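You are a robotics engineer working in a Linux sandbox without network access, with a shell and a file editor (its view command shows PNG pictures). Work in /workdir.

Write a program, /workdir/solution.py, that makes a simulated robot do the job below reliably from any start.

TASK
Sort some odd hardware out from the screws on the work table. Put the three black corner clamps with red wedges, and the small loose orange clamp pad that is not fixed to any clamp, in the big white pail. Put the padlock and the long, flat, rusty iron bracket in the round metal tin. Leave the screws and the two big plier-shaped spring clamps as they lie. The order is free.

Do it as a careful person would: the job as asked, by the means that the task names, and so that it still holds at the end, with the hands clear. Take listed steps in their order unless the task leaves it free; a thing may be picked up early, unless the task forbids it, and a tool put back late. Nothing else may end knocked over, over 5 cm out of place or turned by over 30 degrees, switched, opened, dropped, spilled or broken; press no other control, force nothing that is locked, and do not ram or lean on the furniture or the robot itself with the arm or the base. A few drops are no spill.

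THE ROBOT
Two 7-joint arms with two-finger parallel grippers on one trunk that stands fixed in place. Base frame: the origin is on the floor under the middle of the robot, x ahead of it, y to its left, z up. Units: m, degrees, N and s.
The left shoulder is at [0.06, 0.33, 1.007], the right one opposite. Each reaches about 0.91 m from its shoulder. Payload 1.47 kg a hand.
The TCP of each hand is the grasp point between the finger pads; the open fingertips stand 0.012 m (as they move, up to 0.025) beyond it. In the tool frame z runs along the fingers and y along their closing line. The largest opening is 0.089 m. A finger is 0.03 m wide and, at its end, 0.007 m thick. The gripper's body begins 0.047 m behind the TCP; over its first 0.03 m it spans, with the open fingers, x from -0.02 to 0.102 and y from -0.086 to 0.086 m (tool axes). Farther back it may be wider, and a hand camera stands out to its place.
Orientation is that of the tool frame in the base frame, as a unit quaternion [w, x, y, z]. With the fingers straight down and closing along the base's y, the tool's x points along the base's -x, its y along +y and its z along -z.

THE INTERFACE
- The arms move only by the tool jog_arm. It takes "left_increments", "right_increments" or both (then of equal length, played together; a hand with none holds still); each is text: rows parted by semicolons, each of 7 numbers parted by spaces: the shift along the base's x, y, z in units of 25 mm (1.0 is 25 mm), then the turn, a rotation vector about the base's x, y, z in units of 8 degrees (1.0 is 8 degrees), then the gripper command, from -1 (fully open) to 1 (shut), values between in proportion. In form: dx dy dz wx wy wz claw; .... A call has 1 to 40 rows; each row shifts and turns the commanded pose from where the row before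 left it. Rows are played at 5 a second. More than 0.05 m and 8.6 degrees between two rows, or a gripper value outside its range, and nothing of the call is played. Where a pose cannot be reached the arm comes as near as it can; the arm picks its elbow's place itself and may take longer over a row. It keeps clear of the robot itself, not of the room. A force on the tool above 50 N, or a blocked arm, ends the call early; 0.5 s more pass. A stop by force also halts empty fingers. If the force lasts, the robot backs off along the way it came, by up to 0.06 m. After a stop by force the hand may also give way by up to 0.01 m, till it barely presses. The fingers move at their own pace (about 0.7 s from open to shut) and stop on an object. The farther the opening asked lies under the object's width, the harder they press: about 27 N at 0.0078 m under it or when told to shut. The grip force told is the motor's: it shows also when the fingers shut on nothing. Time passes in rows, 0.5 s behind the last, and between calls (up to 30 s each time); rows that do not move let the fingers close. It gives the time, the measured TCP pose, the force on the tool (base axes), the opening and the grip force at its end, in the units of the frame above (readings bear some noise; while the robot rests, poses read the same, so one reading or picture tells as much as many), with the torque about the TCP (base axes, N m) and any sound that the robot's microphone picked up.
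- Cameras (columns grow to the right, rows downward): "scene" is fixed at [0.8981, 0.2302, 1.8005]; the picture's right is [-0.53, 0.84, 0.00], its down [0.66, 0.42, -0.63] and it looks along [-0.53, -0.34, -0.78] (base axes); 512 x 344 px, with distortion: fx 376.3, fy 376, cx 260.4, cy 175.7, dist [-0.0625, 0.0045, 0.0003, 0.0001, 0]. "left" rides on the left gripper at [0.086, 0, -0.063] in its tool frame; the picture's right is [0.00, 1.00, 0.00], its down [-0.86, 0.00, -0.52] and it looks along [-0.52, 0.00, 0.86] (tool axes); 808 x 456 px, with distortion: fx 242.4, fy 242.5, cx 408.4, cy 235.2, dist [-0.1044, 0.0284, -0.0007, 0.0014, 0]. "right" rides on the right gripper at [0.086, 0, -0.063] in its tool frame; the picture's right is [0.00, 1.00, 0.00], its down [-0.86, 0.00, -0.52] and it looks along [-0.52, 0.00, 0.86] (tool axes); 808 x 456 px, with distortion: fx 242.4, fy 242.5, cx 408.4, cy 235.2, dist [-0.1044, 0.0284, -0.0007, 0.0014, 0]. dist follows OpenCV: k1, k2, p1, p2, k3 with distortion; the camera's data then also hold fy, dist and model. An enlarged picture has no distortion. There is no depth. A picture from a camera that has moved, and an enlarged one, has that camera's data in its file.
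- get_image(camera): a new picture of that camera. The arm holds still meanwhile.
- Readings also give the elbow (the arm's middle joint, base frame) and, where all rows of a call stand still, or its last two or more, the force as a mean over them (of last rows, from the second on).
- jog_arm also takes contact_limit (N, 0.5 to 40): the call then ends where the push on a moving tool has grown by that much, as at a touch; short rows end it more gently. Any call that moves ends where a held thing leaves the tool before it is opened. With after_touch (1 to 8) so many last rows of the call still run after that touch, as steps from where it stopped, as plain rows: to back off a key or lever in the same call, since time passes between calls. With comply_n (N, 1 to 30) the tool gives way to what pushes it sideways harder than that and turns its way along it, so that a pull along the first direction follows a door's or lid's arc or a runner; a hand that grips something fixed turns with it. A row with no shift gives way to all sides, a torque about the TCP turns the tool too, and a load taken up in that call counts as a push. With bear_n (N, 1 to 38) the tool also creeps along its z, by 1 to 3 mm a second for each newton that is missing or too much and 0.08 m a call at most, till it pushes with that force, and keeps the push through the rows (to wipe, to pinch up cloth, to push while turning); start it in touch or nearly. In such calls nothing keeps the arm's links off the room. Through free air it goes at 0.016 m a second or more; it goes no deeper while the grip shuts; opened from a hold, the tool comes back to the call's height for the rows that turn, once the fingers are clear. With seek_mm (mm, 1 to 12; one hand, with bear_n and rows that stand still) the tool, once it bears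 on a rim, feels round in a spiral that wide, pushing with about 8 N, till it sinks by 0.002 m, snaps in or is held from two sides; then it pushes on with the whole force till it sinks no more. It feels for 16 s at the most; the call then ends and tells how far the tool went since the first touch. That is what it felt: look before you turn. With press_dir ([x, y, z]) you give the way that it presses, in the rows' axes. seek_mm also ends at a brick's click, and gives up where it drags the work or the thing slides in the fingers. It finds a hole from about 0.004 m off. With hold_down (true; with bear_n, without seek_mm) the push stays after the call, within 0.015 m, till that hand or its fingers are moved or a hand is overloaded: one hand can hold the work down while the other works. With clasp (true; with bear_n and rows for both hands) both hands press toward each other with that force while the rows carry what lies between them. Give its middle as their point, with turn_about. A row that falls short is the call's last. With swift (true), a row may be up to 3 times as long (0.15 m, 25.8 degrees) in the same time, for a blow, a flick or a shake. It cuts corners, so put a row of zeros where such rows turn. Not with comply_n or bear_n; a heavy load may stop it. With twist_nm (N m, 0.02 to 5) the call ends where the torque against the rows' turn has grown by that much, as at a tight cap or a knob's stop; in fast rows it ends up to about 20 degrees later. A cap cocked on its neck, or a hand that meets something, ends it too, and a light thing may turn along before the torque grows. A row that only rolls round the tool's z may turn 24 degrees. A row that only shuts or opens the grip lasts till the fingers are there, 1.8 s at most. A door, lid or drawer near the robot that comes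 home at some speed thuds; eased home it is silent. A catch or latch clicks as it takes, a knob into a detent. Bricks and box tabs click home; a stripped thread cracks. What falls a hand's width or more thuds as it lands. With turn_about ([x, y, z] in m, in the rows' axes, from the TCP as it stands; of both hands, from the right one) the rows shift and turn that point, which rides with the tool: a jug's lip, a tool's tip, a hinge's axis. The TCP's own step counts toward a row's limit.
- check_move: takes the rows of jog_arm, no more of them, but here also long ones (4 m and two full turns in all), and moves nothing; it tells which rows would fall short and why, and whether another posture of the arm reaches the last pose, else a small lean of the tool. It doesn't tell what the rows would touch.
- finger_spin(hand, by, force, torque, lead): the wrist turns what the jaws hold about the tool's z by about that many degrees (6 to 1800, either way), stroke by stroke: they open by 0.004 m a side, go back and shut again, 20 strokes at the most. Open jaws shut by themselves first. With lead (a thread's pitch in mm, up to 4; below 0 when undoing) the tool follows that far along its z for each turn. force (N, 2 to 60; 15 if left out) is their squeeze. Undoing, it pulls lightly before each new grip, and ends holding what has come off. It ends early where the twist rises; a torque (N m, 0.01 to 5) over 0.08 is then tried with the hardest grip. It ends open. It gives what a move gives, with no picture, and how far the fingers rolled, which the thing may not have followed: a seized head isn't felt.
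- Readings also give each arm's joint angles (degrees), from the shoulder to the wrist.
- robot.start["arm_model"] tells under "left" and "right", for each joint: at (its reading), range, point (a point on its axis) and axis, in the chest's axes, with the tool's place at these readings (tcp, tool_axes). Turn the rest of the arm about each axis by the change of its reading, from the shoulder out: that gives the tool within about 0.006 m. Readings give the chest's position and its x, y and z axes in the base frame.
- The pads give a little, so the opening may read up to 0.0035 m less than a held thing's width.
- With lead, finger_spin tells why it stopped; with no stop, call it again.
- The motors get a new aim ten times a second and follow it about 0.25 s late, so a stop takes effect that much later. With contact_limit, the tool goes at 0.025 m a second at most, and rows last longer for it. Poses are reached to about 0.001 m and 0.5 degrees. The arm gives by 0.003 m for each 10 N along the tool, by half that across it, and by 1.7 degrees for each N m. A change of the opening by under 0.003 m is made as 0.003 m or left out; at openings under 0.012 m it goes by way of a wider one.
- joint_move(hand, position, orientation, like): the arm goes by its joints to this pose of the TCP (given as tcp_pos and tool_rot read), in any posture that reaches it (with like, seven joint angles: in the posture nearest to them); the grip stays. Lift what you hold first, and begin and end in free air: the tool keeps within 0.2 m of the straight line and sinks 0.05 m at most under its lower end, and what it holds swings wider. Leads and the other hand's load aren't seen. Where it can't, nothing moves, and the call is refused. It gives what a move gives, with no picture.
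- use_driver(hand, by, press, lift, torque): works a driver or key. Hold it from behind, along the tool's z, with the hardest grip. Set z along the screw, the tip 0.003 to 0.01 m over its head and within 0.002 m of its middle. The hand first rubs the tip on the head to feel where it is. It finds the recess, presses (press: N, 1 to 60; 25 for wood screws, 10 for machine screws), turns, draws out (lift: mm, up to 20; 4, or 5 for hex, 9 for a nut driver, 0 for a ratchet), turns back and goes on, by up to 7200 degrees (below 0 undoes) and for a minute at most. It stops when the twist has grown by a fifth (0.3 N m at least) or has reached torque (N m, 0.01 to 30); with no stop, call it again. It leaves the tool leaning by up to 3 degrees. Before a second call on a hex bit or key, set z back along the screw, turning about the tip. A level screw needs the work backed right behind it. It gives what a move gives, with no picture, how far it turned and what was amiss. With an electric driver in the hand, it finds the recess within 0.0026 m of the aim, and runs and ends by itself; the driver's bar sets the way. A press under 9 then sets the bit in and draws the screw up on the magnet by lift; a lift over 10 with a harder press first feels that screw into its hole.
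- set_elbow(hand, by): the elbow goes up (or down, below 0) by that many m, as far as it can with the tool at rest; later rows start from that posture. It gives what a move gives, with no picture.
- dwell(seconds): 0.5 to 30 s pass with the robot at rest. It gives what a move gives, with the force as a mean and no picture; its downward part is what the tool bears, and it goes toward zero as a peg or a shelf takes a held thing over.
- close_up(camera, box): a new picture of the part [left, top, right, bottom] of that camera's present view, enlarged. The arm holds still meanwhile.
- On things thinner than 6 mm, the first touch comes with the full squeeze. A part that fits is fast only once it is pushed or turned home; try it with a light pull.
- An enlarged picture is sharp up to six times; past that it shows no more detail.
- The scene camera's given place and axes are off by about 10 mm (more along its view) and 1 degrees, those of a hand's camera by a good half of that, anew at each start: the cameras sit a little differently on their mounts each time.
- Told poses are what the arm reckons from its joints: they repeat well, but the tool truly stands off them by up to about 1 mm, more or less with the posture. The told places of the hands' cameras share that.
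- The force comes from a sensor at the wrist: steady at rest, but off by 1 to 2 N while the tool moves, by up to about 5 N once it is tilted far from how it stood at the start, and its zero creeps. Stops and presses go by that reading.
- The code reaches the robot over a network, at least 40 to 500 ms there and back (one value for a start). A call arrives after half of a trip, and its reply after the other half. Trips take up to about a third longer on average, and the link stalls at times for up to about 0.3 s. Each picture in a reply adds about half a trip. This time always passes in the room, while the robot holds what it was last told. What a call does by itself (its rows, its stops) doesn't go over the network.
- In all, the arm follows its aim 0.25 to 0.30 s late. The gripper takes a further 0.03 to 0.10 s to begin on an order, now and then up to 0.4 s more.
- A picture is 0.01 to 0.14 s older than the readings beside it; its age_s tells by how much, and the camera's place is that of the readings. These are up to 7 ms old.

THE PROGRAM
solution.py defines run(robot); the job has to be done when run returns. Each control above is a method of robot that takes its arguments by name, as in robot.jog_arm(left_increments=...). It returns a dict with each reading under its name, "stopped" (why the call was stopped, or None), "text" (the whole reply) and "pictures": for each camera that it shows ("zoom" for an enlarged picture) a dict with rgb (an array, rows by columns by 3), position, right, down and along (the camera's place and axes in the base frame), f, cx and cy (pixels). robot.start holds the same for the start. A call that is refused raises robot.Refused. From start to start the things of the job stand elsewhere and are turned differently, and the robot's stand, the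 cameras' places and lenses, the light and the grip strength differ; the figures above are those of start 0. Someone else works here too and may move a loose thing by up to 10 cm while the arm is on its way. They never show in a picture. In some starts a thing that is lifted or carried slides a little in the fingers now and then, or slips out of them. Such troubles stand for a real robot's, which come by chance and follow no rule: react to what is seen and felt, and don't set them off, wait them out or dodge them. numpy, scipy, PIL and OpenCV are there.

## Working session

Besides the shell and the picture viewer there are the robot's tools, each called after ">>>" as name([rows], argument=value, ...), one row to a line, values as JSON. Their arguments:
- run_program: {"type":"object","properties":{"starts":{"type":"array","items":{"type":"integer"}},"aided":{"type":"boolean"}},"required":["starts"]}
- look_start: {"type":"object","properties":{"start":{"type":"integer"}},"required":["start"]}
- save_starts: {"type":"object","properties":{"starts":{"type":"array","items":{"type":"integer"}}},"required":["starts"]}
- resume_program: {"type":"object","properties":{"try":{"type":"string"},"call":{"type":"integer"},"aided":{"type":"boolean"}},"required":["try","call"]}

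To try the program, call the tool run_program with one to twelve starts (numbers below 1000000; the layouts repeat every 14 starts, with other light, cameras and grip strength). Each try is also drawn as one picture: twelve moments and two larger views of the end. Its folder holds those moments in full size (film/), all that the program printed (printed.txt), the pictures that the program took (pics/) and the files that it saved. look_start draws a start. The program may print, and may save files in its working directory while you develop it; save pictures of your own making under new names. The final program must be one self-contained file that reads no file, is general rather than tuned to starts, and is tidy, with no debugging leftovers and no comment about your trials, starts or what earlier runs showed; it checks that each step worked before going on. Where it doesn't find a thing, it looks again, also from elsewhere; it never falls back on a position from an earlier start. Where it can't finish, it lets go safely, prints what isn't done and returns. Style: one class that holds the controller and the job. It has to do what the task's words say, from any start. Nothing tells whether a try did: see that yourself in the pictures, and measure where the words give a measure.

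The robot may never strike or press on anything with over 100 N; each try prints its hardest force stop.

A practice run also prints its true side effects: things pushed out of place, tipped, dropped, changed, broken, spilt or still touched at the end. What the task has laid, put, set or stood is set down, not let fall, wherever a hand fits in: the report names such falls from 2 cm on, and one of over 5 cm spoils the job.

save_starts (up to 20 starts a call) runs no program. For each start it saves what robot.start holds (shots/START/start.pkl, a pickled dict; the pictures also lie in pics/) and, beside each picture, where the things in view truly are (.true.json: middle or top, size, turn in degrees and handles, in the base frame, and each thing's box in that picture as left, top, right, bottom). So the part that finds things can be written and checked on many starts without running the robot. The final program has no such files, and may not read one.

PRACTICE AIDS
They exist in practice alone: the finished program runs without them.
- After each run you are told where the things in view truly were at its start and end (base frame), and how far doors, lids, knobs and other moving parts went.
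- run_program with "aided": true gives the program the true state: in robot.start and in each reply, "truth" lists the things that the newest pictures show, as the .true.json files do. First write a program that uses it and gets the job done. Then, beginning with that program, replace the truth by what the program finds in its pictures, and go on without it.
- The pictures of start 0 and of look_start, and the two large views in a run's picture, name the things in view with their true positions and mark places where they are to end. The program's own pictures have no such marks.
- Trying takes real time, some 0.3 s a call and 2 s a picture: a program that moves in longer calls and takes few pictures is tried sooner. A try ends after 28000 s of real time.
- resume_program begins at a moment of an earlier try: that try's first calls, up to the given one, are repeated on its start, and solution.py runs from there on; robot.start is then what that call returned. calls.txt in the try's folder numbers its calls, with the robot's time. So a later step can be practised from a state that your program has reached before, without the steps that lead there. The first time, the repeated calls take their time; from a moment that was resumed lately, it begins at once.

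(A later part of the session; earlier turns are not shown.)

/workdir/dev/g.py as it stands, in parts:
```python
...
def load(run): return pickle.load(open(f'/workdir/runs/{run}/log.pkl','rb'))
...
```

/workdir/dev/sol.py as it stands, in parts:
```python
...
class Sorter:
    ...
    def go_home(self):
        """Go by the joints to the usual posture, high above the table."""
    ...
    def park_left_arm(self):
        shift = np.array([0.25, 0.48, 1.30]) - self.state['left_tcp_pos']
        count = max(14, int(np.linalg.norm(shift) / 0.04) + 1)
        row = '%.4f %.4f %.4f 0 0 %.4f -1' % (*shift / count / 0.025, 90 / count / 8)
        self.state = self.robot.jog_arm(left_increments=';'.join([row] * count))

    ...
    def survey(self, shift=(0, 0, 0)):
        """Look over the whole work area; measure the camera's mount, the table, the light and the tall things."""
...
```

```bash
cd /workdir; python3 dev/e12.py; cat > dev/e11.py <<'E'
import pickle,glob,cv2,numpy as np,os
S=sorted(s for s in (int(os.path.basename(d)) for d in glob.glob('shots/*')) if s>=300)
ims=[]
for s in S:
    d=pickle.load(open(f'shots/{s}/start.pkl','rb')); im=d['pictures']['right']['rgb'][0:300,130:680]
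    im=cv2.resize(im[...,::-1],(128,72),interpolation=cv2.INTER_AREA); cv2.putText(im,str(s),(2,12),0,0.42,(0,255,255),1); ims.append(im)
while len(ims)%10: ims.append(ims[0]*0)
cv2.imwrite('pics/mont.png',np.vstack([np.hstack(ims[i:i+10]) for i in range(0,len(ims),10)]))
E
python3 dev/e11.py; python3 - <<'E'
import pickle,glob,os,numpy as np
R=[(int(os.path.basename(d)),pickle.load(open(d+'/start.pkl','rb'))) for d in glob.glob('/workdir/shots/*')]
for k in ('right_tcp_pos','left_tcp_pos','right_joint angles','left_joint angles','chest position'):
    a=np.array([d[k] for _,d in R]); print(k,a.min(0),a.max(0))
print(sorted((d['right_joint angles'][0],s) for s,d in R)[-3:])
E
```

```text
R/G low [(370, 0.98), (213, 0.98), (248, 0.98), (312, 0.98)] med 1.08 high [(363, 1.15), (375, 1.17), (351, 1.18), (106, 1.51)]
B/G low [(106, 0.72), (383, 0.8), (351, 0.81), (235, 0.82)] med 0.88 high [(248, 0.96), (230, 0.98), (355, 0.99), (5, 1.01)]
floor low [(218, 89.0), (382, 90.0), (106, 97.0), (342, 102.5)] med 144.00 high [(349, 192.0), (309, 196.0), (387, 197.0), (211, 211.0)]
noise low [(227, 1.96), (228, 2.0), (396, 2.01), (251, 2.05)] med 3.36 high [(9, 6.09), (4, 6.14), (380, 6.16), (386, 6.35)]
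sharp low [(340, 1.46), (212, 1.48), (219, 1.49), (228, 1.49)] med 1.62 high [(252, 1.78), (206, 1.8), (211, 1.81), (309, 1.81)]
mean low [(218, 75.56), (382, 80.23), (249, 87.85), (391, 88.04)] med 108.57 high [(387, 133.78), (310, 134.52), (316, 141.16), (211, 147.57)]
f low [(0, 242.4), (1, 242.4), (2, 242.4), (3, 242.4)] med 242.40 high [(396, 242.4), (397, 242.4), (398, 242.4), (399, 242.4)]
right_tcp_pos [ 0.2245 -0.4089  1.1991] [ 0.3966 -0.1302  1.3283]
left_tcp_pos [ 0.3014 -0.0033  1.1984] [0.5315 0.128  1.3218]
right_joint angles [ -78.2  -45.5  -44.6   70.   -29.7  104.3 -142.9] [ 90.2 -13.9  41.3 102.3  18.7 130.6 146.8]
left_joint angles [  15.1  -17.6  -31.8   23.6  -16.4  100.8 -149.2] [  69.4   31.3   29.3   92.8    4.6  132.1 -127.9]
chest position [-3.0000e-04 -3.0000e-04  1.0067e+00] [3.0000e-04 3.0000e-04 1.0073e+00]
[(83.4, 210), (88.7, 381), (90.2, 101)]
```

View /workdir/pics/mont.png

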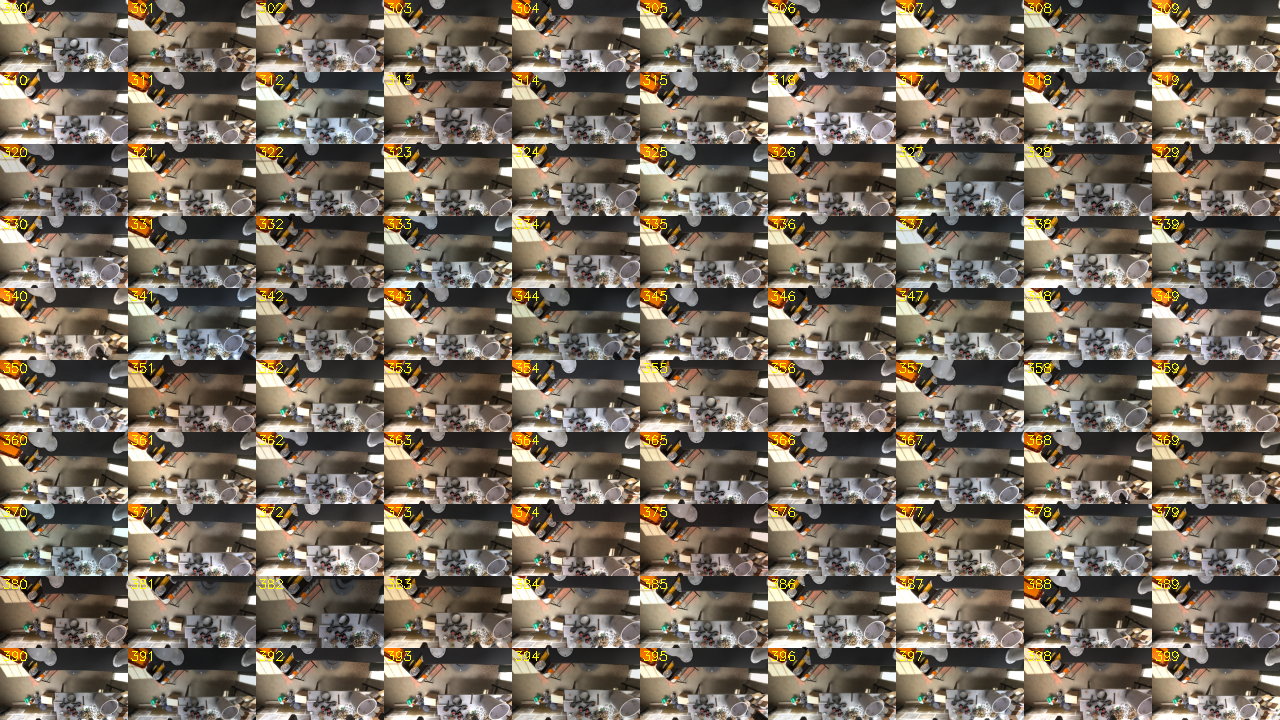

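```bash
cd /workdir; python3 - <<'E'
import pickle,glob,os,numpy as np
R=[(int(os.path.basename(d)),pickle.load(open(d+'/start.pkl','rb'))) for d in glob.glob('/workdir/shots/*')]
pick=set()
for k,i in (('right_joint angles',0),('right_tcp_pos',1),('right_tcp_pos',2),('left_tcp_pos',0),('left_tcp_pos',1),('left_tcp_pos',2),('left_joint angles',0),('left_joint angles',6)):
    o=sorted(R,key=lambda r:r[1][k][i]); pick|={o[0][0],o[-1][0]}
for s,d in sorted(R,key=lambda r:r[0]):
    if s in pick or d['right_joint angles'][0]<30: print(s,np.round(d['right_tcp_pos'],2),np.round(d['right_joint angles']).astype(int),np.round(d['left_tcp_pos'],2),np.round(d['left_joint angles']).astype(int))
E
```

```text
101 [ 0.39 -0.3   1.24] [  90  -36  -45   85  -28  119 -143] [0.37 0.12 1.2 ] [  54  -14  -16   93   -4  101 -142]
201 [ 0.27 -0.17  1.31] [  51  -20   -8   75   -3  125 -139] [0.3  0.11 1.25] [  42  -18    0   86    0  112 -138]
248 [ 0.25 -0.2   1.33] [  58  -24  -12   74   -6  130 -137] [0.53 0.06 1.2 ] [  15   28   29   42  -14  113 -144]
317 [ 0.3  -0.26  1.29] [  74  -33  -26   84  -17  125 -138] [0.32 0.04 1.29] [  69   -2  -20   63   -1  118 -132]
325 [ 0.26 -0.18  1.31] [  52  -24   -9   79   -4  124 -138] [0.32 0.04 1.32] [  44   10    7   39   -2  131 -131]
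327 [ 0.35 -0.18  1.2 ] [  70  -28  -28  100  -13  104 -138] [0.37 0.13 1.22] [  53  -14  -16   88   -4  105 -143]
328 [ 0.34 -0.19  1.2 ] [  71  -30  -28  102  -14  105 -137] [0.38 0.09 1.23] [  34   -7    3   81    0  106 -144]
329 [ 0.3  -0.25  1.26] [  74  -36  -26   92  -17  120 -136] [ 0.32 -0.    1.25] [  48    1    4   68    0  111 -128]
341 [ 0.29 -0.13  1.3 ] [  47  -14   -4   72   -1  122 -138] [0.31 0.06 1.27] [  41   -8    4   74    1  114 -134]
356 [ 0.26 -0.18  1.32] [  57  -20  -12   72   -5  128 -137] [0.38 0.07 1.2 ] [  32   -7    5   86    1  101 -142]
357 [ 0.24 -0.21  1.33] [  57  -26  -11   75   -6  131 -137] [0.53 0.05 1.2 ] [  23   29   16   38   -8  114 -146]
371 [ 0.29 -0.26  1.24] [  73  -42  -24   99  -18  119 -135] [0.46 0.06 1.2 ] [  61    8  -32   69    5  104 -149]
382 [ 0.4  -0.41  1.23] [-78 -27  41  89  19 111 147] [ 0.32 -0.    1.2 ] [  40   -6   11   84    1  101 -129]
399 [ 0.26 -0.19  1.33] [  58  -21  -12   71   -6  129 -137] [0.39 0.   1.28] [  47   26   -6   25    3  129 -136]
```

```bash
cd /workdir; cat dev/sol.py > solution.py; cat >> solution.py <<'E'


def run(robot):
    s = Sorter(robot)
    J = lambda h: np.round(s.state[h + '_joint angles']).astype(int).tolist()
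    s.park_left_arm(); print('left', s.state['left_tcp_pos'], J('left'), s.state['left_elbow'], s.state['stopped'])
    s.go_home(); print('home', s.state['t'], s.state['right_tcp_pos'], J('right'), s.state['stopped'])
    s.survey(); print('survey', s.state['t'], J('right'), [round(f.score, 2) for f in s.stands.values()])
E
```

```text
(no output)
```

>>> run_program(starts=[382,248,371,101], aided=true)

```text
start 382: the program ran to its end; ended at 32 s after 16 calls; force stops 0; side effects: none; picture: runs/032_start382/film.png
truly, at the start (base frame, m): padlock middle [0.678, -0.352, 0.809], turned 39.0 degrees; sorting tin middle [0.467, -0.22, 0.829], turned -90.0 degrees; corner clamp middle [0.627, -0.245, 0.817], turned 178.0 degrees; white pail middle [0.482, 0.09, 0.9], turned -90.0 degrees; corner clamp middle [0.644, -0.188, 0.817], turned 108.0 degrees; corner clamp middle [0.694, -0.159, 0.817], turned -60.0 degrees; orange clamp pad middle [0.445, -0.359, 0.807], turned -80.0 degrees; rusty iron bracket middle [0.466, -0.047, 0.806], turned 8.0 degrees; tuck tab middle [0.468, 0.21, 0.884], turned to 70.0 degrees (shut 5.0, open 100.0); small carton lid middle [0.494, 0.221, 0.87], turned to 158.0 degrees (shut 0.0, open 200.0); side flap middle [0.434, 0.273, 0.865], turned to 72.0 degrees (shut 0.0, open 200.0)
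truly, at the end (base frame, m): padlock middle [0.678, -0.352, 0.809], turned 39.0 degrees; sorting tin middle [0.467, -0.22, 0.829], turned -90.0 degrees; corner clamp middle [0.627, -0.245, 0.817], turned 178.0 degrees; white pail middle [0.482, 0.09, 0.9], turned -90.0 degrees; corner clamp middle [0.644, -0.188, 0.817], turned 108.0 degrees; corner clamp middle [0.694, -0.159, 0.817], turned -60.0 degrees; orange clamp pad middle [0.445, -0.359, 0.807], turned -80.0 degrees; rusty iron bracket middle [0.466, -0.047, 0.806], turned 8.0 degrees; spring clamp middle [0.544, -0.16, 0.81], turned 102.0 degrees; clamp handle middle [0.585, -0.151, 0.81], turned to -0.0 degrees (shut 0.0, open 46.0); red clamp wedge middle [0.616, -0.245, 0.82], slid to -0.0 (shut 0.0, open 0.02); spring clamp middle [0.57, -0.289, 0.811], turned -41.0 degrees; clamp handle middle [0.542, -0.32, 0.81], turned to -0.0 degrees (shut 0.0, open 46.0); red clamp wedge middle [0.641, -0.178, 0.82], slid to -0.0 (shut 0.0, open 0.02); 3 x 12 mm zinc screw middle [0.45, -0.01, 0.802], turned -90.0 degrees; 20 mm nail middle [0.5, -0.01, 0.801], turned -90.0 degrees
truly, parts that move: tuck tab turns from 5 (shut) to 100 (open) degrees: 70 at the start, 68 to 70 on the way, 70 at the end; small carton lid turns from 0 (shut) to 200 (open) degrees: 158 at the start, 158 to 158 on the way, 158 at the end; side flap turns from 0 (shut) to 200 (open) degrees: 72 at the start, 72 to 112 on the way, 112 at the end; green door curtain turns from -1 (shut) to 80 (open) degrees: 0.7 at the start, 0.7 to 0.7 on the way, 0.7 at the end; clamp handle turns from 0 (shut) to 46 (open) degrees: -0 at the start, -0 to -0 on the way, -0 at the end; red clamp wedge slides from 0 (shut) to 20 (open) mm: -0 at the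 start, -0 to -0 on the way, -0 at the end; clamp handle turns from 0 (shut) to 46 (open) degrees: -0 at the start, -0 to -0 on the way, -0 at the end; tuck tab turns from 5 (shut) to 100 (open) degrees: 70 at the start, 70 to 70 on the way, 70 at the end
left [0.2502, 0.4803, 1.3003] [13, -30, -24, 81, -14, 126, -107] [-0.0388, 0.3741, 1.284] None
home 7.5 [0.45, -0.1994, 1.2195] [13, -6, 5, 81, 0, 105, 0] None
survey 32.0 [18, -6, 0, 92, 0, 94, 147] [0.47, 0.59, 0.32]

start 248: the program ran to its end; ended at 35 s after 16 calls; force stops 0; side effects: none; picture: runs/032_start248/film.png
truly, at the start (base frame, m): padlock middle [0.74, -0.373, 0.808], turned 131.0 degrees; sorting tin middle [0.517, -0.22, 0.829], turned -90.0 degrees; corner clamp middle [0.677, -0.245, 0.817], turned 178.0 degrees; white pail middle [0.532, 0.09, 0.9], turned -90.0 degrees; corner clamp middle [0.694, -0.188, 0.817], turned 108.0 degrees; corner clamp middle [0.744, -0.159, 0.817], turned -60.0 degrees; orange clamp pad middle [0.491, -0.355, 0.807], turned -53.0 degrees; rusty iron bracket middle [0.563, -0.079, 0.806], turned -168.0 degrees; tuck tab middle [0.518, 0.21, 0.884], turned to 70.0 degrees (shut 5.0, open 100.0); side flap middle [0.607, 0.195, 0.872], turned to 112.0 degrees (shut 0.0, open 200.0); small carton lid middle [0.544, 0.221, 0.87], turned to 158.0 degrees (shut 0.0, open 200.0); side flap middle [0.484, 0.273, 0.865], turned to 72.0 degrees (shut 0.0, open 200.0); side flap middle [0.566, 0.291, 0.866], turned to 152.0 degrees (shut 0.0, open 200.0); 30 mm crystal button middle [0.641, 0.076, 0.806], turned -96.0 degrees; bagged 30 mm crystal button middle [0.632, 0.029, 0.804], turned -90.0 degrees; small clear bag middle [0.633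, 0.03, 0.802]
truly, at the end (base frame, m): padlock middle [0.74, -0.373, 0.808], turned 131.0 degrees; sorting tin middle [0.517, -0.22, 0.829], turned -90.0 degrees; corner clamp middle [0.677, -0.245, 0.817], turned 178.0 degrees; white pail middle [0.532, 0.09, 0.9], turned -90.0 degrees; corner clamp middle [0.694, -0.188, 0.817], turned 108.0 degrees; corner clamp middle [0.744, -0.159, 0.817], turned -60.0 degrees; orange clamp pad middle [0.491, -0.355, 0.807], turned -53.0 degrees; rusty iron bracket middle [0.563, -0.079, 0.806], turned -168.0 degrees; spring clamp middle [0.594, -0.16, 0.81], turned 102.0 degrees; clamp handle middle [0.635, -0.151, 0.81], turned to -0.0 degrees (shut 0.0, open 46.0); clamp handle middle [0.592, -0.32, 0.81], turned to -0.0 degrees (shut 0.0, open 46.0); spring clamp middle [0.62, -0.289, 0.811], turned -41.0 degrees; red clamp wedge middle [0.666, -0.245, 0.82], slid to -0.0 (shut 0.0, open 0.02); green door curtain middle [0.118, 0.763, 1.063], turned to 0.7 degrees (shut -1.0, open 80.0); 3 x 12 mm zinc screw middle [0.5, -0.01, 0.802], turned -90.0 degrees; red clamp wedge middle [0.691, -0.178, 0.82], slid to -0.0 (shut 0.0, open 0.02)
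truly, parts that move: tuck tab turns from 5 (shut) to 100 (open) degrees: 70 at the start, 70 to 70 on the way, 70 at the end; side flap turns from 0 (shut) to 200 (open) degrees: 112 at the start, 112 to 112 on the way, 112 at the end; small carton lid turns from 0 (shut) to 200 (open) degrees: 158 at the start, 158 to 158 on the way, 158 at the end; side flap turns from 0 (shut) to 200 (open) degrees: 72 at the start, 72 to 72 on the way, 72 at the end; side flap turns from 0 (shut) to 200 (open) degrees: 152 at the start, 152 to 152 on the way, 152 at the end; green door curtain turns from -1 (shut) to 80 (open) degrees: 0.7 at the start, 0.7 to 0.7 on the way, 0.7 at the end; clamp handle turns from 0 (shut) to 46 (open) degrees: -0 at the start, -0 to -0 on the way, -0 at the end; clamp handle turns from 0 (shut) to 46 (open) degrees: -0 at the start, -0 to -0 on the way, -0 at the end
left [0.2497, 0.479, 1.3002] [-24, -26, -7, 82, -4, 123, -122] [-0.0169, 0.3022, 1.293] None
home 7.5 [0.4506, -0.2005, 1.2199] [26, -6, -7, 81, -1, 105, 1] None
survey 34.5 [28, -6, -8, 92, -1, 94, 148] [0.46, 0.61, 0.31]

start 371: the program ran to its end; ended at 31 s after 16 calls; force stops 0; side effects: none; picture: runs/032_start371/film.png
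truly, at the start (base frame, m): padlock middle [0.702, -0.364, 0.808], turned 178.0 degrees; sorting tin middle [0.467, -0.22, 0.829], turned -90.0 degrees; corner clamp middle [0.627, -0.245, 0.817], turned 178.0 degrees; white pail middle [0.482, 0.09, 0.9], turned -90.0 degrees; corner clamp middle [0.644, -0.188, 0.817], turned 108.0 degrees; corner clamp middle [0.694, -0.159, 0.817], turned -60.0 degrees; orange clamp pad middle [0.451, -0.351, 0.807], turned -100.0 degrees; rusty iron bracket middle [0.513, -0.079, 0.806], turned -168.0 degrees; tuck tab middle [0.468, 0.21, 0.884], turned to 70.0 degrees (shut 5.0, open 100.0); side flap middle [0.557, 0.195, 0.872], turned to 112.0 degrees (shut 0.0, open 200.0); small carton lid middle [0.494, 0.221, 0.87], turned to 158.0 degrees (shut 0.0, open 200.0); side flap middle [0.434, 0.273, 0.865], turned to 72.0 degrees (shut 0.0, open 200.0); side flap middle [0.516, 0.291, 0.866], turned to 152.0 degrees (shut 0.0, open 200.0); bagged 30 mm crystal button middle [0.582, 0.029, 0.804], turned -90.0 degrees; 30 mm crystal button middle [0.591, 0.076, 0.806], turned -96.0 degrees; small clear bag middle [0.583, 0.03, 0.802]
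truly, at the end (base frame, m): padlock middle [0.702, -0.364, 0.808], turned 178.0 degrees; sorting tin middle [0.467, -0.22, 0.829], turned -90.0 degrees; corner clamp middle [0.627, -0.245, 0.817], turned 178.0 degrees; white pail middle [0.482, 0.09, 0.9], turned -90.0 degrees; corner clamp middle [0.644, -0.188, 0.817], turned 108.0 degrees; corner clamp middle [0.694, -0.159, 0.817], turned -60.0 degrees; orange clamp pad middle [0.451, -0.351, 0.807], turned -100.0 degrees; rusty iron bracket middle [0.513, -0.079, 0.806], turned -168.0 degrees; spring clamp middle [0.544, -0.16, 0.81], turned 102.0 degrees; clamp handle middle [0.585, -0.151, 0.81], turned to -0.0 degrees (shut 0.0, open 46.0); red clamp wedge middle [0.616, -0.245, 0.82], slid to -0.0 (shut 0.0, open 0.02); spring clamp middle [0.57, -0.289, 0.811], turned -41.0 degrees; clamp handle middle [0.542, -0.32, 0.81], turned to -0.0 degrees (shut 0.0, open 46.0); red clamp wedge middle [0.641, -0.178, 0.82], slid to -0.0 (shut 0.0, open 0.02); 3 x 12 mm zinc screw middle [0.45, -0.01, 0.802], turned -90.0 degrees; 20 mm nail middle [0.5, -0.01, 0.801], turned -90.0 degrees
truly, parts that move: tuck tab turns from 5 (shut) to 100 (open) degrees: 70 at the start, 68 to 70 on the way, 70 at the end; side flap turns from 0 (shut) to 200 (open) degrees: 112 at the start, 112 to 112 on the way, 112 at the end; small carton lid turns from 0 (shut) to 200 (open) degrees: 158 at the start, 158 to 158 on the way, 158 at the end; side flap turns from 0 (shut) to 200 (open) degrees: 72 at the start, 72 to 72 on the way, 72 at the end; side flap turns from 0 (shut) to 200 (open) degrees: 152 at the start, 152 to 152 on the way, 152 at the end; green door curtain turns from -1 (shut) to 80 (open) degrees: 0.7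 at the start, 0.7 to 0.7 on the way, 0.7 at the end; clamp handle turns from 0 (shut) to 46 (open) degrees: -0 at the start, -0 to -0 on the way, -0 at the end; red clamp wedge slides from 0 (shut) to 20 (open) mm: -0 at the start, -0 to -0 on the way, -0 at the end
left [0.2496, 0.4805, 1.3003] [36, -37, -30, 80, -23, 131, -94] [-0.0361, 0.4319, 1.2688] None
home 7.2 [0.4503, -0.2, 1.22] [22, -5, -3, 80, 0, 105, 1] None
survey 30.8 [18, -6, 0, 92, 0, 94, 147] [0.47, 0.55, 0.3]

start 101: the program ran to its end; ended at 31 s after 16 calls; force stops 0; side effects: none; picture: runs/032_start101/film.png
truly, at the start (base frame, m): padlock middle [0.686, -0.288, 0.809], turned -128.0 degrees; sorting tin middle [0.467, -0.17, 0.829], turned -90.0 degrees; corner clamp middle [0.627, -0.195, 0.817], turned 178.0 degrees; white pail middle [0.482, 0.14, 0.9], turned -90.0 degrees; corner clamp middle [0.644, -0.138, 0.817], turned 108.0 degrees; corner clamp middle [0.694, -0.109, 0.817], turned -60.0 degrees; orange clamp pad middle [0.439, -0.073, 0.807], turned 48.0 degrees; rusty iron bracket middle [0.513, -0.029, 0.806], turned -168.0 degrees; tuck tab middle [0.468, 0.26, 0.884], turned to 70.0 degrees (shut 5.0, open 100.0); small carton lid middle [0.494, 0.271, 0.87], turned to 158.0 degrees (shut 0.0, open 200.0); side flap middle [0.557, 0.245, 0.872], turned to 112.0 degrees (shut 0.0, open 200.0); side flap middle [0.434, 0.323, 0.865], turned to 72.0 degrees (shut 0.0, open 200.0); tuck tab middle [0.384, 0.399, 0.887], turned to 72.0 degrees (shut 5.0, open 100.0); side flap middle [0.516, 0.341, 0.866], turned to 152.0 degrees (shut 0.0, open 200.0); paint-stained carton lid middle [0.409, 0.382, 0.867], turned to 150.0 degrees (shut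 0.0, open 200.0); small carton middle [0.539, 0.29, 0.83], turned 113.0 degrees
truly, at the end (base frame, m): padlock middle [0.686, -0.288, 0.809], turned -128.0 degrees; sorting tin middle [0.467, -0.17, 0.829], turned -90.0 degrees; corner clamp middle [0.627, -0.195, 0.817], turned 178.0 degrees; white pail middle [0.482, 0.14, 0.9], turned -90.0 degrees; corner clamp middle [0.644, -0.138, 0.817], turned 108.0 degrees; corner clamp middle [0.694, -0.109, 0.817], turned -60.0 degrees; orange clamp pad middle [0.439, -0.073, 0.807], turned 48.0 degrees; rusty iron bracket middle [0.513, -0.029, 0.806], turned -168.0 degrees; clamp handle middle [0.542, -0.271, 0.81], turned to -0.0 degrees (shut 0.0, open 46.0); spring clamp middle [0.57, -0.239, 0.811], turned -41.0 degrees; spring clamp middle [0.544, -0.11, 0.81], turned 102.0 degrees; red clamp wedge middle [0.616, -0.195, 0.82], slid to -0.0 (shut 0.0, open 0.02); clamp handle middle [0.585, -0.102, 0.81], turned to -0.0 degrees (shut 0.0, open 46.0); red clamp wedge middle [0.64, -0.128, 0.82], slid to -0.0 (shut 0.0, open 0.02); handwritten cutting list middle [0.59, -0.326, 0.802], its own corners [[0.538, -0.273, 0.814], [0.532, -0.373, 0.814], [0.667, -0.38, 0.799], [0.673, -0.281, 0.8]], 91% lying open; stained paper scrap middle [0.641, -0.246, 0.801], its own corners [[0.635, -0.215, 0.801], [0.611, -0.258, 0.8], [0.646, -0.278, 0.8], [0.67, -0.234, 0.8]], 100% lying open
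truly, parts that move: tuck tab turns from 5 (shut) to 100 (open) degrees: 70 at the start, 70 to 70 on the way, 70 at the end; small carton lid turns from 0 (shut) to 200 (open) degrees: 158 at the start, 158 to 158 on the way, 158 at the end; side flap turns from 0 (shut) to 200 (open) degrees: 112 at the start, 112 to 112 on the way, 112 at the end; side flap turns from 0 (shut) to 200 (open) degrees: 72 at the start, 72 to 72 on the way, 72 at the end; tuck tab turns from 5 (shut) to 100 (open) degrees: 72 at the start, 72 to 72 on the way, 72 at the end; side flap turns from 0 (shut) to 200 (open) degrees: 152 at the start, 152 to 152 on the way, 152 at the end; paint-stained carton lid turns from 0 (shut) to 200 (open) degrees: 150 at the start, 150 to 150 on the way, 150 at the end; tuck tab turns from 5 (shut) to 100 (open) degrees: 68 at the start, 68 to 68 on the way, 68 at the end
left [0.2496, 0.4802, 1.2998] [23, -33, -27, 81, -18, 128, -101] [-0.041, 0.399, 1.278] None
home 7.3 [0.4501, -0.1996, 1.2202] [24, -5, -5, 80, 0, 105, 1] None
survey 31.1 [18, -5, 0, 92, 0, 94, 147] [0.44, 0.61, 0.33]
```

```bash
cd /workdir; cp dev/sol.py solution.py; cp dev/sol.py dev/sol_v19.py; tail -3 solution.py
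```

```text
def run(robot):
    Sorter(robot).run()
```

>>> run_program(starts=[108,109,110,111])

```text
start 108: the program ran to its end; ended at 426 s after 191 calls; force stops 0; side effects: none; picture: runs/033_start108/film.png
truly, at the start (base frame, m): padlock middle [0.74, -0.373, 0.808], turned 131.0 degrees; sorting tin middle [0.517, -0.22, 0.829], turned -90.0 degrees; corner clamp middle [0.677, -0.245, 0.817], turned 178.0 degrees; white pail middle [0.532, 0.09, 0.9], turned -90.0 degrees; corner clamp middle [0.694, -0.188, 0.817], turned 108.0 degrees; corner clamp middle [0.744, -0.159, 0.817], turned -60.0 degrees; orange clamp pad middle [0.491, -0.355, 0.807], turned -53.0 degrees; rusty iron bracket middle [0.563, -0.079, 0.806], turned -168.0 degrees; tuck tab middle [0.518, 0.21, 0.884], turned to 70.0 degrees (shut 5.0, open 100.0); small carton lid middle [0.544, 0.221, 0.87], turned to 158.0 degrees (shut 0.0, open 200.0); side flap middle [0.484, 0.273, 0.865], turned to 72.0 degrees (shut 0.0, open 200.0); tuck tab middle [0.434, 0.349, 0.887], turned to 72.0 degrees (shut 5.0, open 100.0); paint-stained carton lid middle [0.459, 0.332, 0.867], turned to 150.0 degrees (shut 0.0, open 200.0); side flap middle [0.566, 0.291, 0.866], turned to 152.0 degrees (shut 0.0, open 200.0)
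truly, at the end (base frame, m): padlock middle [0.514, -0.222, 0.812], turned 148.0 degrees; sorting tin middle [0.517, -0.218, 0.829], turned -88.0 degrees; corner clamp middle [0.518, 0.088, 0.83], turned 89.0 degrees; white pail middle [0.542, 0.078, 0.9], turned -95.0 degrees; corner clamp middle [0.568, 0.06, 0.835], turned 62.0 degrees; corner clamp middle [0.542, 0.1, 0.866], turned 90.0 degrees; orange clamp pad middle [0.497, 0.077, 0.81], turned -30.0 degrees; rusty iron bracket middle [0.511, -0.214, 0.844], turned -30.0 degrees; clamp handle middle [0.592, -0.321, 0.81], turned to -0.0 degrees (shut 0.0, open 46.0); spring clamp middle [0.594, -0.16, 0.81], turned 102.0 degrees; spring clamp middle [0.62, -0.289, 0.811], turned -41.0 degrees; clamp handle middle [0.635, -0.152, 0.81], turned to -0.0 degrees (shut 0.0, open 46.0); handwritten cutting list middle [0.64, -0.376, 0.802], its own corners [[0.588, -0.323, 0.814], [0.582, -0.423, 0.814], [0.717, -0.43, 0.799], [0.723, -0.331, 0.8]], 91% lying open; stained paper scrap middle [0.691, -0.296, 0.801], its own corners [[0.685, -0.265, 0.801], [0.661, -0.308, 0.8], [0.696, -0.328, 0.8], [0.72, -0.284, 0.8]], 100% lying open; green door curtain middle [0.118, 0.763, 1.063], turned to 0.7 degrees (shut -1.0, open 80.0); shelf peg middle [0.694, -0.093, 0.805], turned -140.0 degrees
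truly, parts that move: tuck tab turns from 5 (shut) to 100 (open) degrees: 70 at the start, 70 to 70 on the way, 70 at the end; small carton lid turns from 0 (shut) to 200 (open) degrees: 158 at the start, 158 to 158 on the way, 158 at the end; side flap turns from 0 (shut) to 200 (open) degrees: 72 at the start, 72 to 72 on the way, 72 at the end; tuck tab turns from 5 (shut) to 100 (open) degrees: 72 at the start, 72 to 72 on the way, 72 at the end; paint-stained carton lid turns from 0 (shut) to 200 (open) degrees: 150 at the start, 150 to 150 on the way, 150 at the end; side flap turns from 0 (shut) to 200 (open) degrees: 152 at the start, 152 to 152 on the way, 152 at the end; green door curtain turns from -1 (shut) to 80 (open) degrees: 0.7 at the start, 0.7 to 0.7 on the way, 0.7 at the end; clamp handle turns from 0 (shut) to 46 (open) degrees: -0 at the start, -0 to -0 on the way, -0 at the end
corner clamp: stopped in row 4 (right hand): the held thing left the tool; the commanded pose is now the measured one
corner clamp: the fingers met something on the way down
all sorted

start 109: the program ran to its end; ended at 448 s after 229 calls; force stops 0; side effects: none; picture: runs/033_start109/film.png
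truly, at the start (base frame, m): padlock middle [0.686, -0.288, 0.809], turned -128.0 degrees; sorting tin middle [0.467, -0.17, 0.829], turned -90.0 degrees; corner clamp middle [0.627, -0.195, 0.817], turned 178.0 degrees; white pail middle [0.482, 0.14, 0.9], turned -90.0 degrees; corner clamp middle [0.644, -0.138, 0.817], turned 108.0 degrees; corner clamp middle [0.694, -0.109, 0.817], turned -60.0 degrees; orange clamp pad middle [0.44, -0.298, 0.807], turned -30.0 degrees; rusty iron bracket middle [0.513, -0.029, 0.806], turned -168.0 degrees
truly, at the end (base frame, m): padlock middle [0.466, -0.171, 0.812], turned -113.0 degrees; sorting tin middle [0.467, -0.17, 0.829], turned -90.0 degrees; corner clamp middle [0.513, 0.142, 0.834], turned 67.0 degrees; white pail middle [0.487, 0.142, 0.9], turned -91.0 degrees; corner clamp middle [0.483, 0.172, 0.854], turned -167.0 degrees; corner clamp middle [0.484, 0.131, 0.821], turned 147.0 degrees; orange clamp pad middle [0.469, 0.106, 0.811], turned -93.0 degrees; rusty iron bracket middle [0.463, -0.165, 0.842], turned -26.0 degrees; clamp handle middle [0.542, -0.27, 0.81], turned to -0.0 degrees (shut 0.0, open 46.0); spring clamp middle [0.543, -0.109, 0.81], turned 97.0 degrees; spring clamp middle [0.57, -0.239, 0.811], turned -41.0 degrees; clamp handle middle [0.584, -0.104, 0.81], turned to -0.0 degrees (shut 0.0, open 46.0); handwritten cutting list middle [0.59, -0.326, 0.802], its own corners [[0.538, -0.273, 0.814], [0.533, -0.373, 0.814], [0.667, -0.38, 0.799], [0.673, -0.281, 0.8]], 91% lying open; stained paper scrap middle [0.641, -0.246, 0.801], its own corners [[0.635, -0.214, 0.801], [0.611, -0.258, 0.8], [0.646, -0.278, 0.8], [0.67, -0.234, 0.8]], 100% lying open; shelf peg middle [0.644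, -0.043, 0.805], turned -140.0 degrees; tied bag of sawdust middle [0.704, -0.206, 0.819]
truly, parts that move: tuck tab turns from 5 (shut) to 100 (open) degrees: 68 at the start, 68 to 68 on the way, 68 at the end; tuck tab turns from 5 (shut) to 100 (open) degrees: 72 at the start, 72 to 72 on the way, 72 at the end; green door curtain turns from -1 (shut) to 80 (open) degrees: 0.7 at the start, 0.7 to 0.7 on the way, 0.7 at the end; clamp handle turns from 0 (shut) to 46 (open) degrees: -0 at the start, -0 to -0 on the way, -0 at the end; red clamp wedge slides from 0 (shut) to 20 (open) mm: -0 at the start, -0 to -0 on the way, -0 at the end; clamp handle turns from 0 (shut) to 46 (open) degrees: -0 at the start, -0 to -0 on the way, -0 at the end; tuck tab turns from 5 (shut) to 100 (open) degrees: 68 at the start, 68 to 70 on the way, 70 at the end; side flap turns from 0 (shut) to 200 (open) degrees: 112 at the start, 112 to 112 on the way, 112 at the end
corner clamp: stopped in row 8 (right hand): the held thing left the tool; the commanded pose is now the measured one
corner clamp: stopped in row 1 (right hand): the held thing left the tool; the commanded pose is now the measured one
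iron bracket: stopped in row 4 (right hand): the held thing left the tool; the commanded pose is now the measured one
all sorted

start 110: the program ran to its end; ended at 355 s after 162 calls; force stops 0; side effects: none; picture: runs/033_start110/film.png
truly, at the start (base frame, m): padlock middle [0.636, -0.238, 0.809], turned -128.0 degrees; sorting tin middle [0.417, -0.12, 0.829], turned -90.0 degrees; corner clamp middle [0.577, -0.145, 0.817], turned 178.0 degrees; white pail middle [0.432, 0.19, 0.9], turned -90.0 degrees; corner clamp middle [0.594, -0.088, 0.817], turned 108.0 degrees; corner clamp middle [0.644, -0.059, 0.817], turned -60.0 degrees; orange clamp pad middle [0.415, -0.281, 0.807], turned -14.0 degrees; rusty iron bracket middle [0.463, 0.021, 0.806], turned -168.0 degrees
truly, at the end (base frame, m): padlock middle [0.412, -0.121, 0.812], turned -108.0 degrees; sorting tin middle [0.416, -0.121, 0.829], turned -90.0 degrees; corner clamp middle [0.434, 0.157, 0.834], turned 146.0 degrees; white pail middle [0.429, 0.182, 0.9], turned -90.0 degrees; corner clamp middle [0.41, 0.19, 0.863], turned -19.0 degrees; corner clamp middle [0.442, 0.205, 0.821], turned 132.0 degrees; orange clamp pad middle [0.455, 0.141, 0.811], turned 58.0 degrees; rusty iron bracket middle [0.412, -0.118, 0.841], turned -26.0 degrees; clamp handle middle [0.492, -0.221, 0.81], turned to -0.0 degrees (shut 0.0, open 46.0); spring clamp middle [0.52, -0.189, 0.811], turned -41.0 degrees; spring clamp middle [0.494, -0.06, 0.81], turned 102.0 degrees; clamp handle middle [0.535, -0.052, 0.81], turned to -0.0 degrees (shut 0.0, open 46.0); handwritten cutting list middle [0.539, -0.276, 0.802], its own corners [[0.488, -0.223, 0.814], [0.482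, -0.323, 0.814], [0.616, -0.331, 0.799], [0.622, -0.231, 0.8]], 91% lying open; stained paper scrap middle [0.591, -0.196, 0.801], its own corners [[0.585, -0.165, 0.801], [0.561, -0.208, 0.8], [0.596, -0.228, 0.8], [0.62, -0.184, 0.8]], 100% lying open; tied bag of sawdust middle [0.658, -0.165, 0.819]; shelf peg middle [0.594, 0.007, 0.805], turned -140.0 degrees
truly, parts that move: tuck tab turns from 5 (shut) to 100 (open) degrees: 72 at the start, 72 to 72 on the way, 72 at the end; tuck tab turns from 5 (shut) to 100 (open) degrees: 68 at the start, 68 to 68 on the way, 68 at the end; tuck tab turns from 5 (shut) to 100 (open) degrees: 30 at the start, 30 to 30 on the way, 30 at the end; paint-stained carton lid turns from 0 (shut) to 200 (open) degrees: 150 at the start, 150 to 150 on the way, 150 at the end; clamp handle turns from 0 (shut) to 46 (open) degrees: -0 at the start, -0 to -0 on the way, -0 at the end; red clamp wedge slides from 0 (shut) to 20 (open) mm: -0 at the start, -0 to -0 on the way, -0 at the end; clamp handle turns from 0 (shut) to 46 (open) degrees: -0 at the start, -0 to -0 on the way, -0 at the end; clamp handle turns from 0 (shut) to 46 (open) degrees: -0 at the start, -0 to -0 on the way, -0 at the end
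all sorted

start 111: the program ran to its end; ended at 348 s after 162 calls; force stops 0; side effects: none; picture: runs/033_start111/film.png
truly, at the start (base frame, m): padlock middle [0.686, -0.288, 0.809], turned -128.0 degrees; sorting tin middle [0.467, -0.17, 0.829], turned -90.0 degrees; corner clamp middle [0.627, -0.195, 0.817], turned 178.0 degrees; white pail middle [0.482, 0.14, 0.9], turned -90.0 degrees; corner clamp middle [0.644, -0.138, 0.817], turned 108.0 degrees; corner clamp middle [0.694, -0.109, 0.817], turned -60.0 degrees; orange clamp pad middle [0.446, -0.284, 0.807], turned 168.0 degrees; rusty iron bracket middle [0.513, -0.029, 0.806], turned -168.0 degrees; tuck tab middle [0.468, 0.26, 0.884], turned to 70.0 degrees (shut 5.0, open 100.0); small carton lid middle [0.494, 0.271, 0.87], turned to 158.0 degrees (shut 0.0, open 200.0); side flap middle [0.434, 0.323, 0.865], turned to 72.0 degrees (shut 0.0, open 200.0)
truly, at the end (base frame, m): padlock middle [0.464, -0.17, 0.812], turned -115.0 degrees; sorting tin middle [0.467, -0.17, 0.829], turned -90.0 degrees; corner clamp middle [0.515, 0.139, 0.826], turned 86.0 degrees; white pail middle [0.485, 0.142, 0.9], turned -91.0 degrees; corner clamp middle [0.47, 0.155, 0.85], turned 132.0 degrees; corner clamp middle [0.469, 0.136, 0.821], turned -122.0 degrees; orange clamp pad middle [0.47, 0.096, 0.81], turned 3.0 degrees; rusty iron bracket middle [0.462, -0.167, 0.842], turned -27.0 degrees; clamp handle middle [0.542, -0.271, 0.81], turned to -0.0 degrees (shut 0.0, open 46.0); spring clamp middle [0.544, -0.11, 0.81], turned 102.0 degrees; spring clamp middle [0.57, -0.239, 0.811], turned -41.0 degrees; clamp handle middle [0.585, -0.102, 0.81], turned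 to -0.0 degrees (shut 0.0, open 46.0); handwritten cutting list middle [0.59, -0.326, 0.802], its own corners [[0.538, -0.273, 0.814], [0.532, -0.373, 0.814], [0.667, -0.38, 0.799], [0.673, -0.281, 0.8]], 91% lying open; stained paper scrap middle [0.641, -0.246, 0.801], its own corners [[0.635, -0.215, 0.801], [0.611, -0.258, 0.8], [0.646, -0.278, 0.8], [0.67, -0.234, 0.8]], 100% lying open; shelf peg middle [0.644, -0.043, 0.805], turned -140.0 degrees; 50 mm yellow wall plug middle [0.627, -0.013, 0.804], turned -138.0 degrees
truly, parts that move: tuck tab turns from 5 (shut) to 100 (open) degrees: 70 at the start, 68 to 70 on the way, 70 at the end; small carton lid turns from 0 (shut) to 200 (open) degrees: 158 at the start, 158 to 158 on the way, 158 at the end; side flap turns from 0 (shut) to 200 (open) degrees: 72 at the start, 72 to 112 on the way, 72 at the end; tuck tab turns from 5 (shut) to 100 (open) degrees: 68 at the start, 68 to 68 on the way, 68 at the end; tuck tab turns from 5 (shut) to 100 (open) degrees: 72 at the start, 72 to 72 on the way, 72 at the end; green door curtain turns from -1 (shut) to 80 (open) degrees: 0.7 at the start, 0.7 to 0.7 on the way, 0.7 at the end; clamp handle turns from 0 (shut) to 46 (open) degrees: -0 at the start, -0 to -0 on the way, -0 at the end; red clamp wedge slides from 0 (shut) to 20 (open) mm: -0 at the start, -0 to -0 on the way, -0 at the end
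all sorted
```

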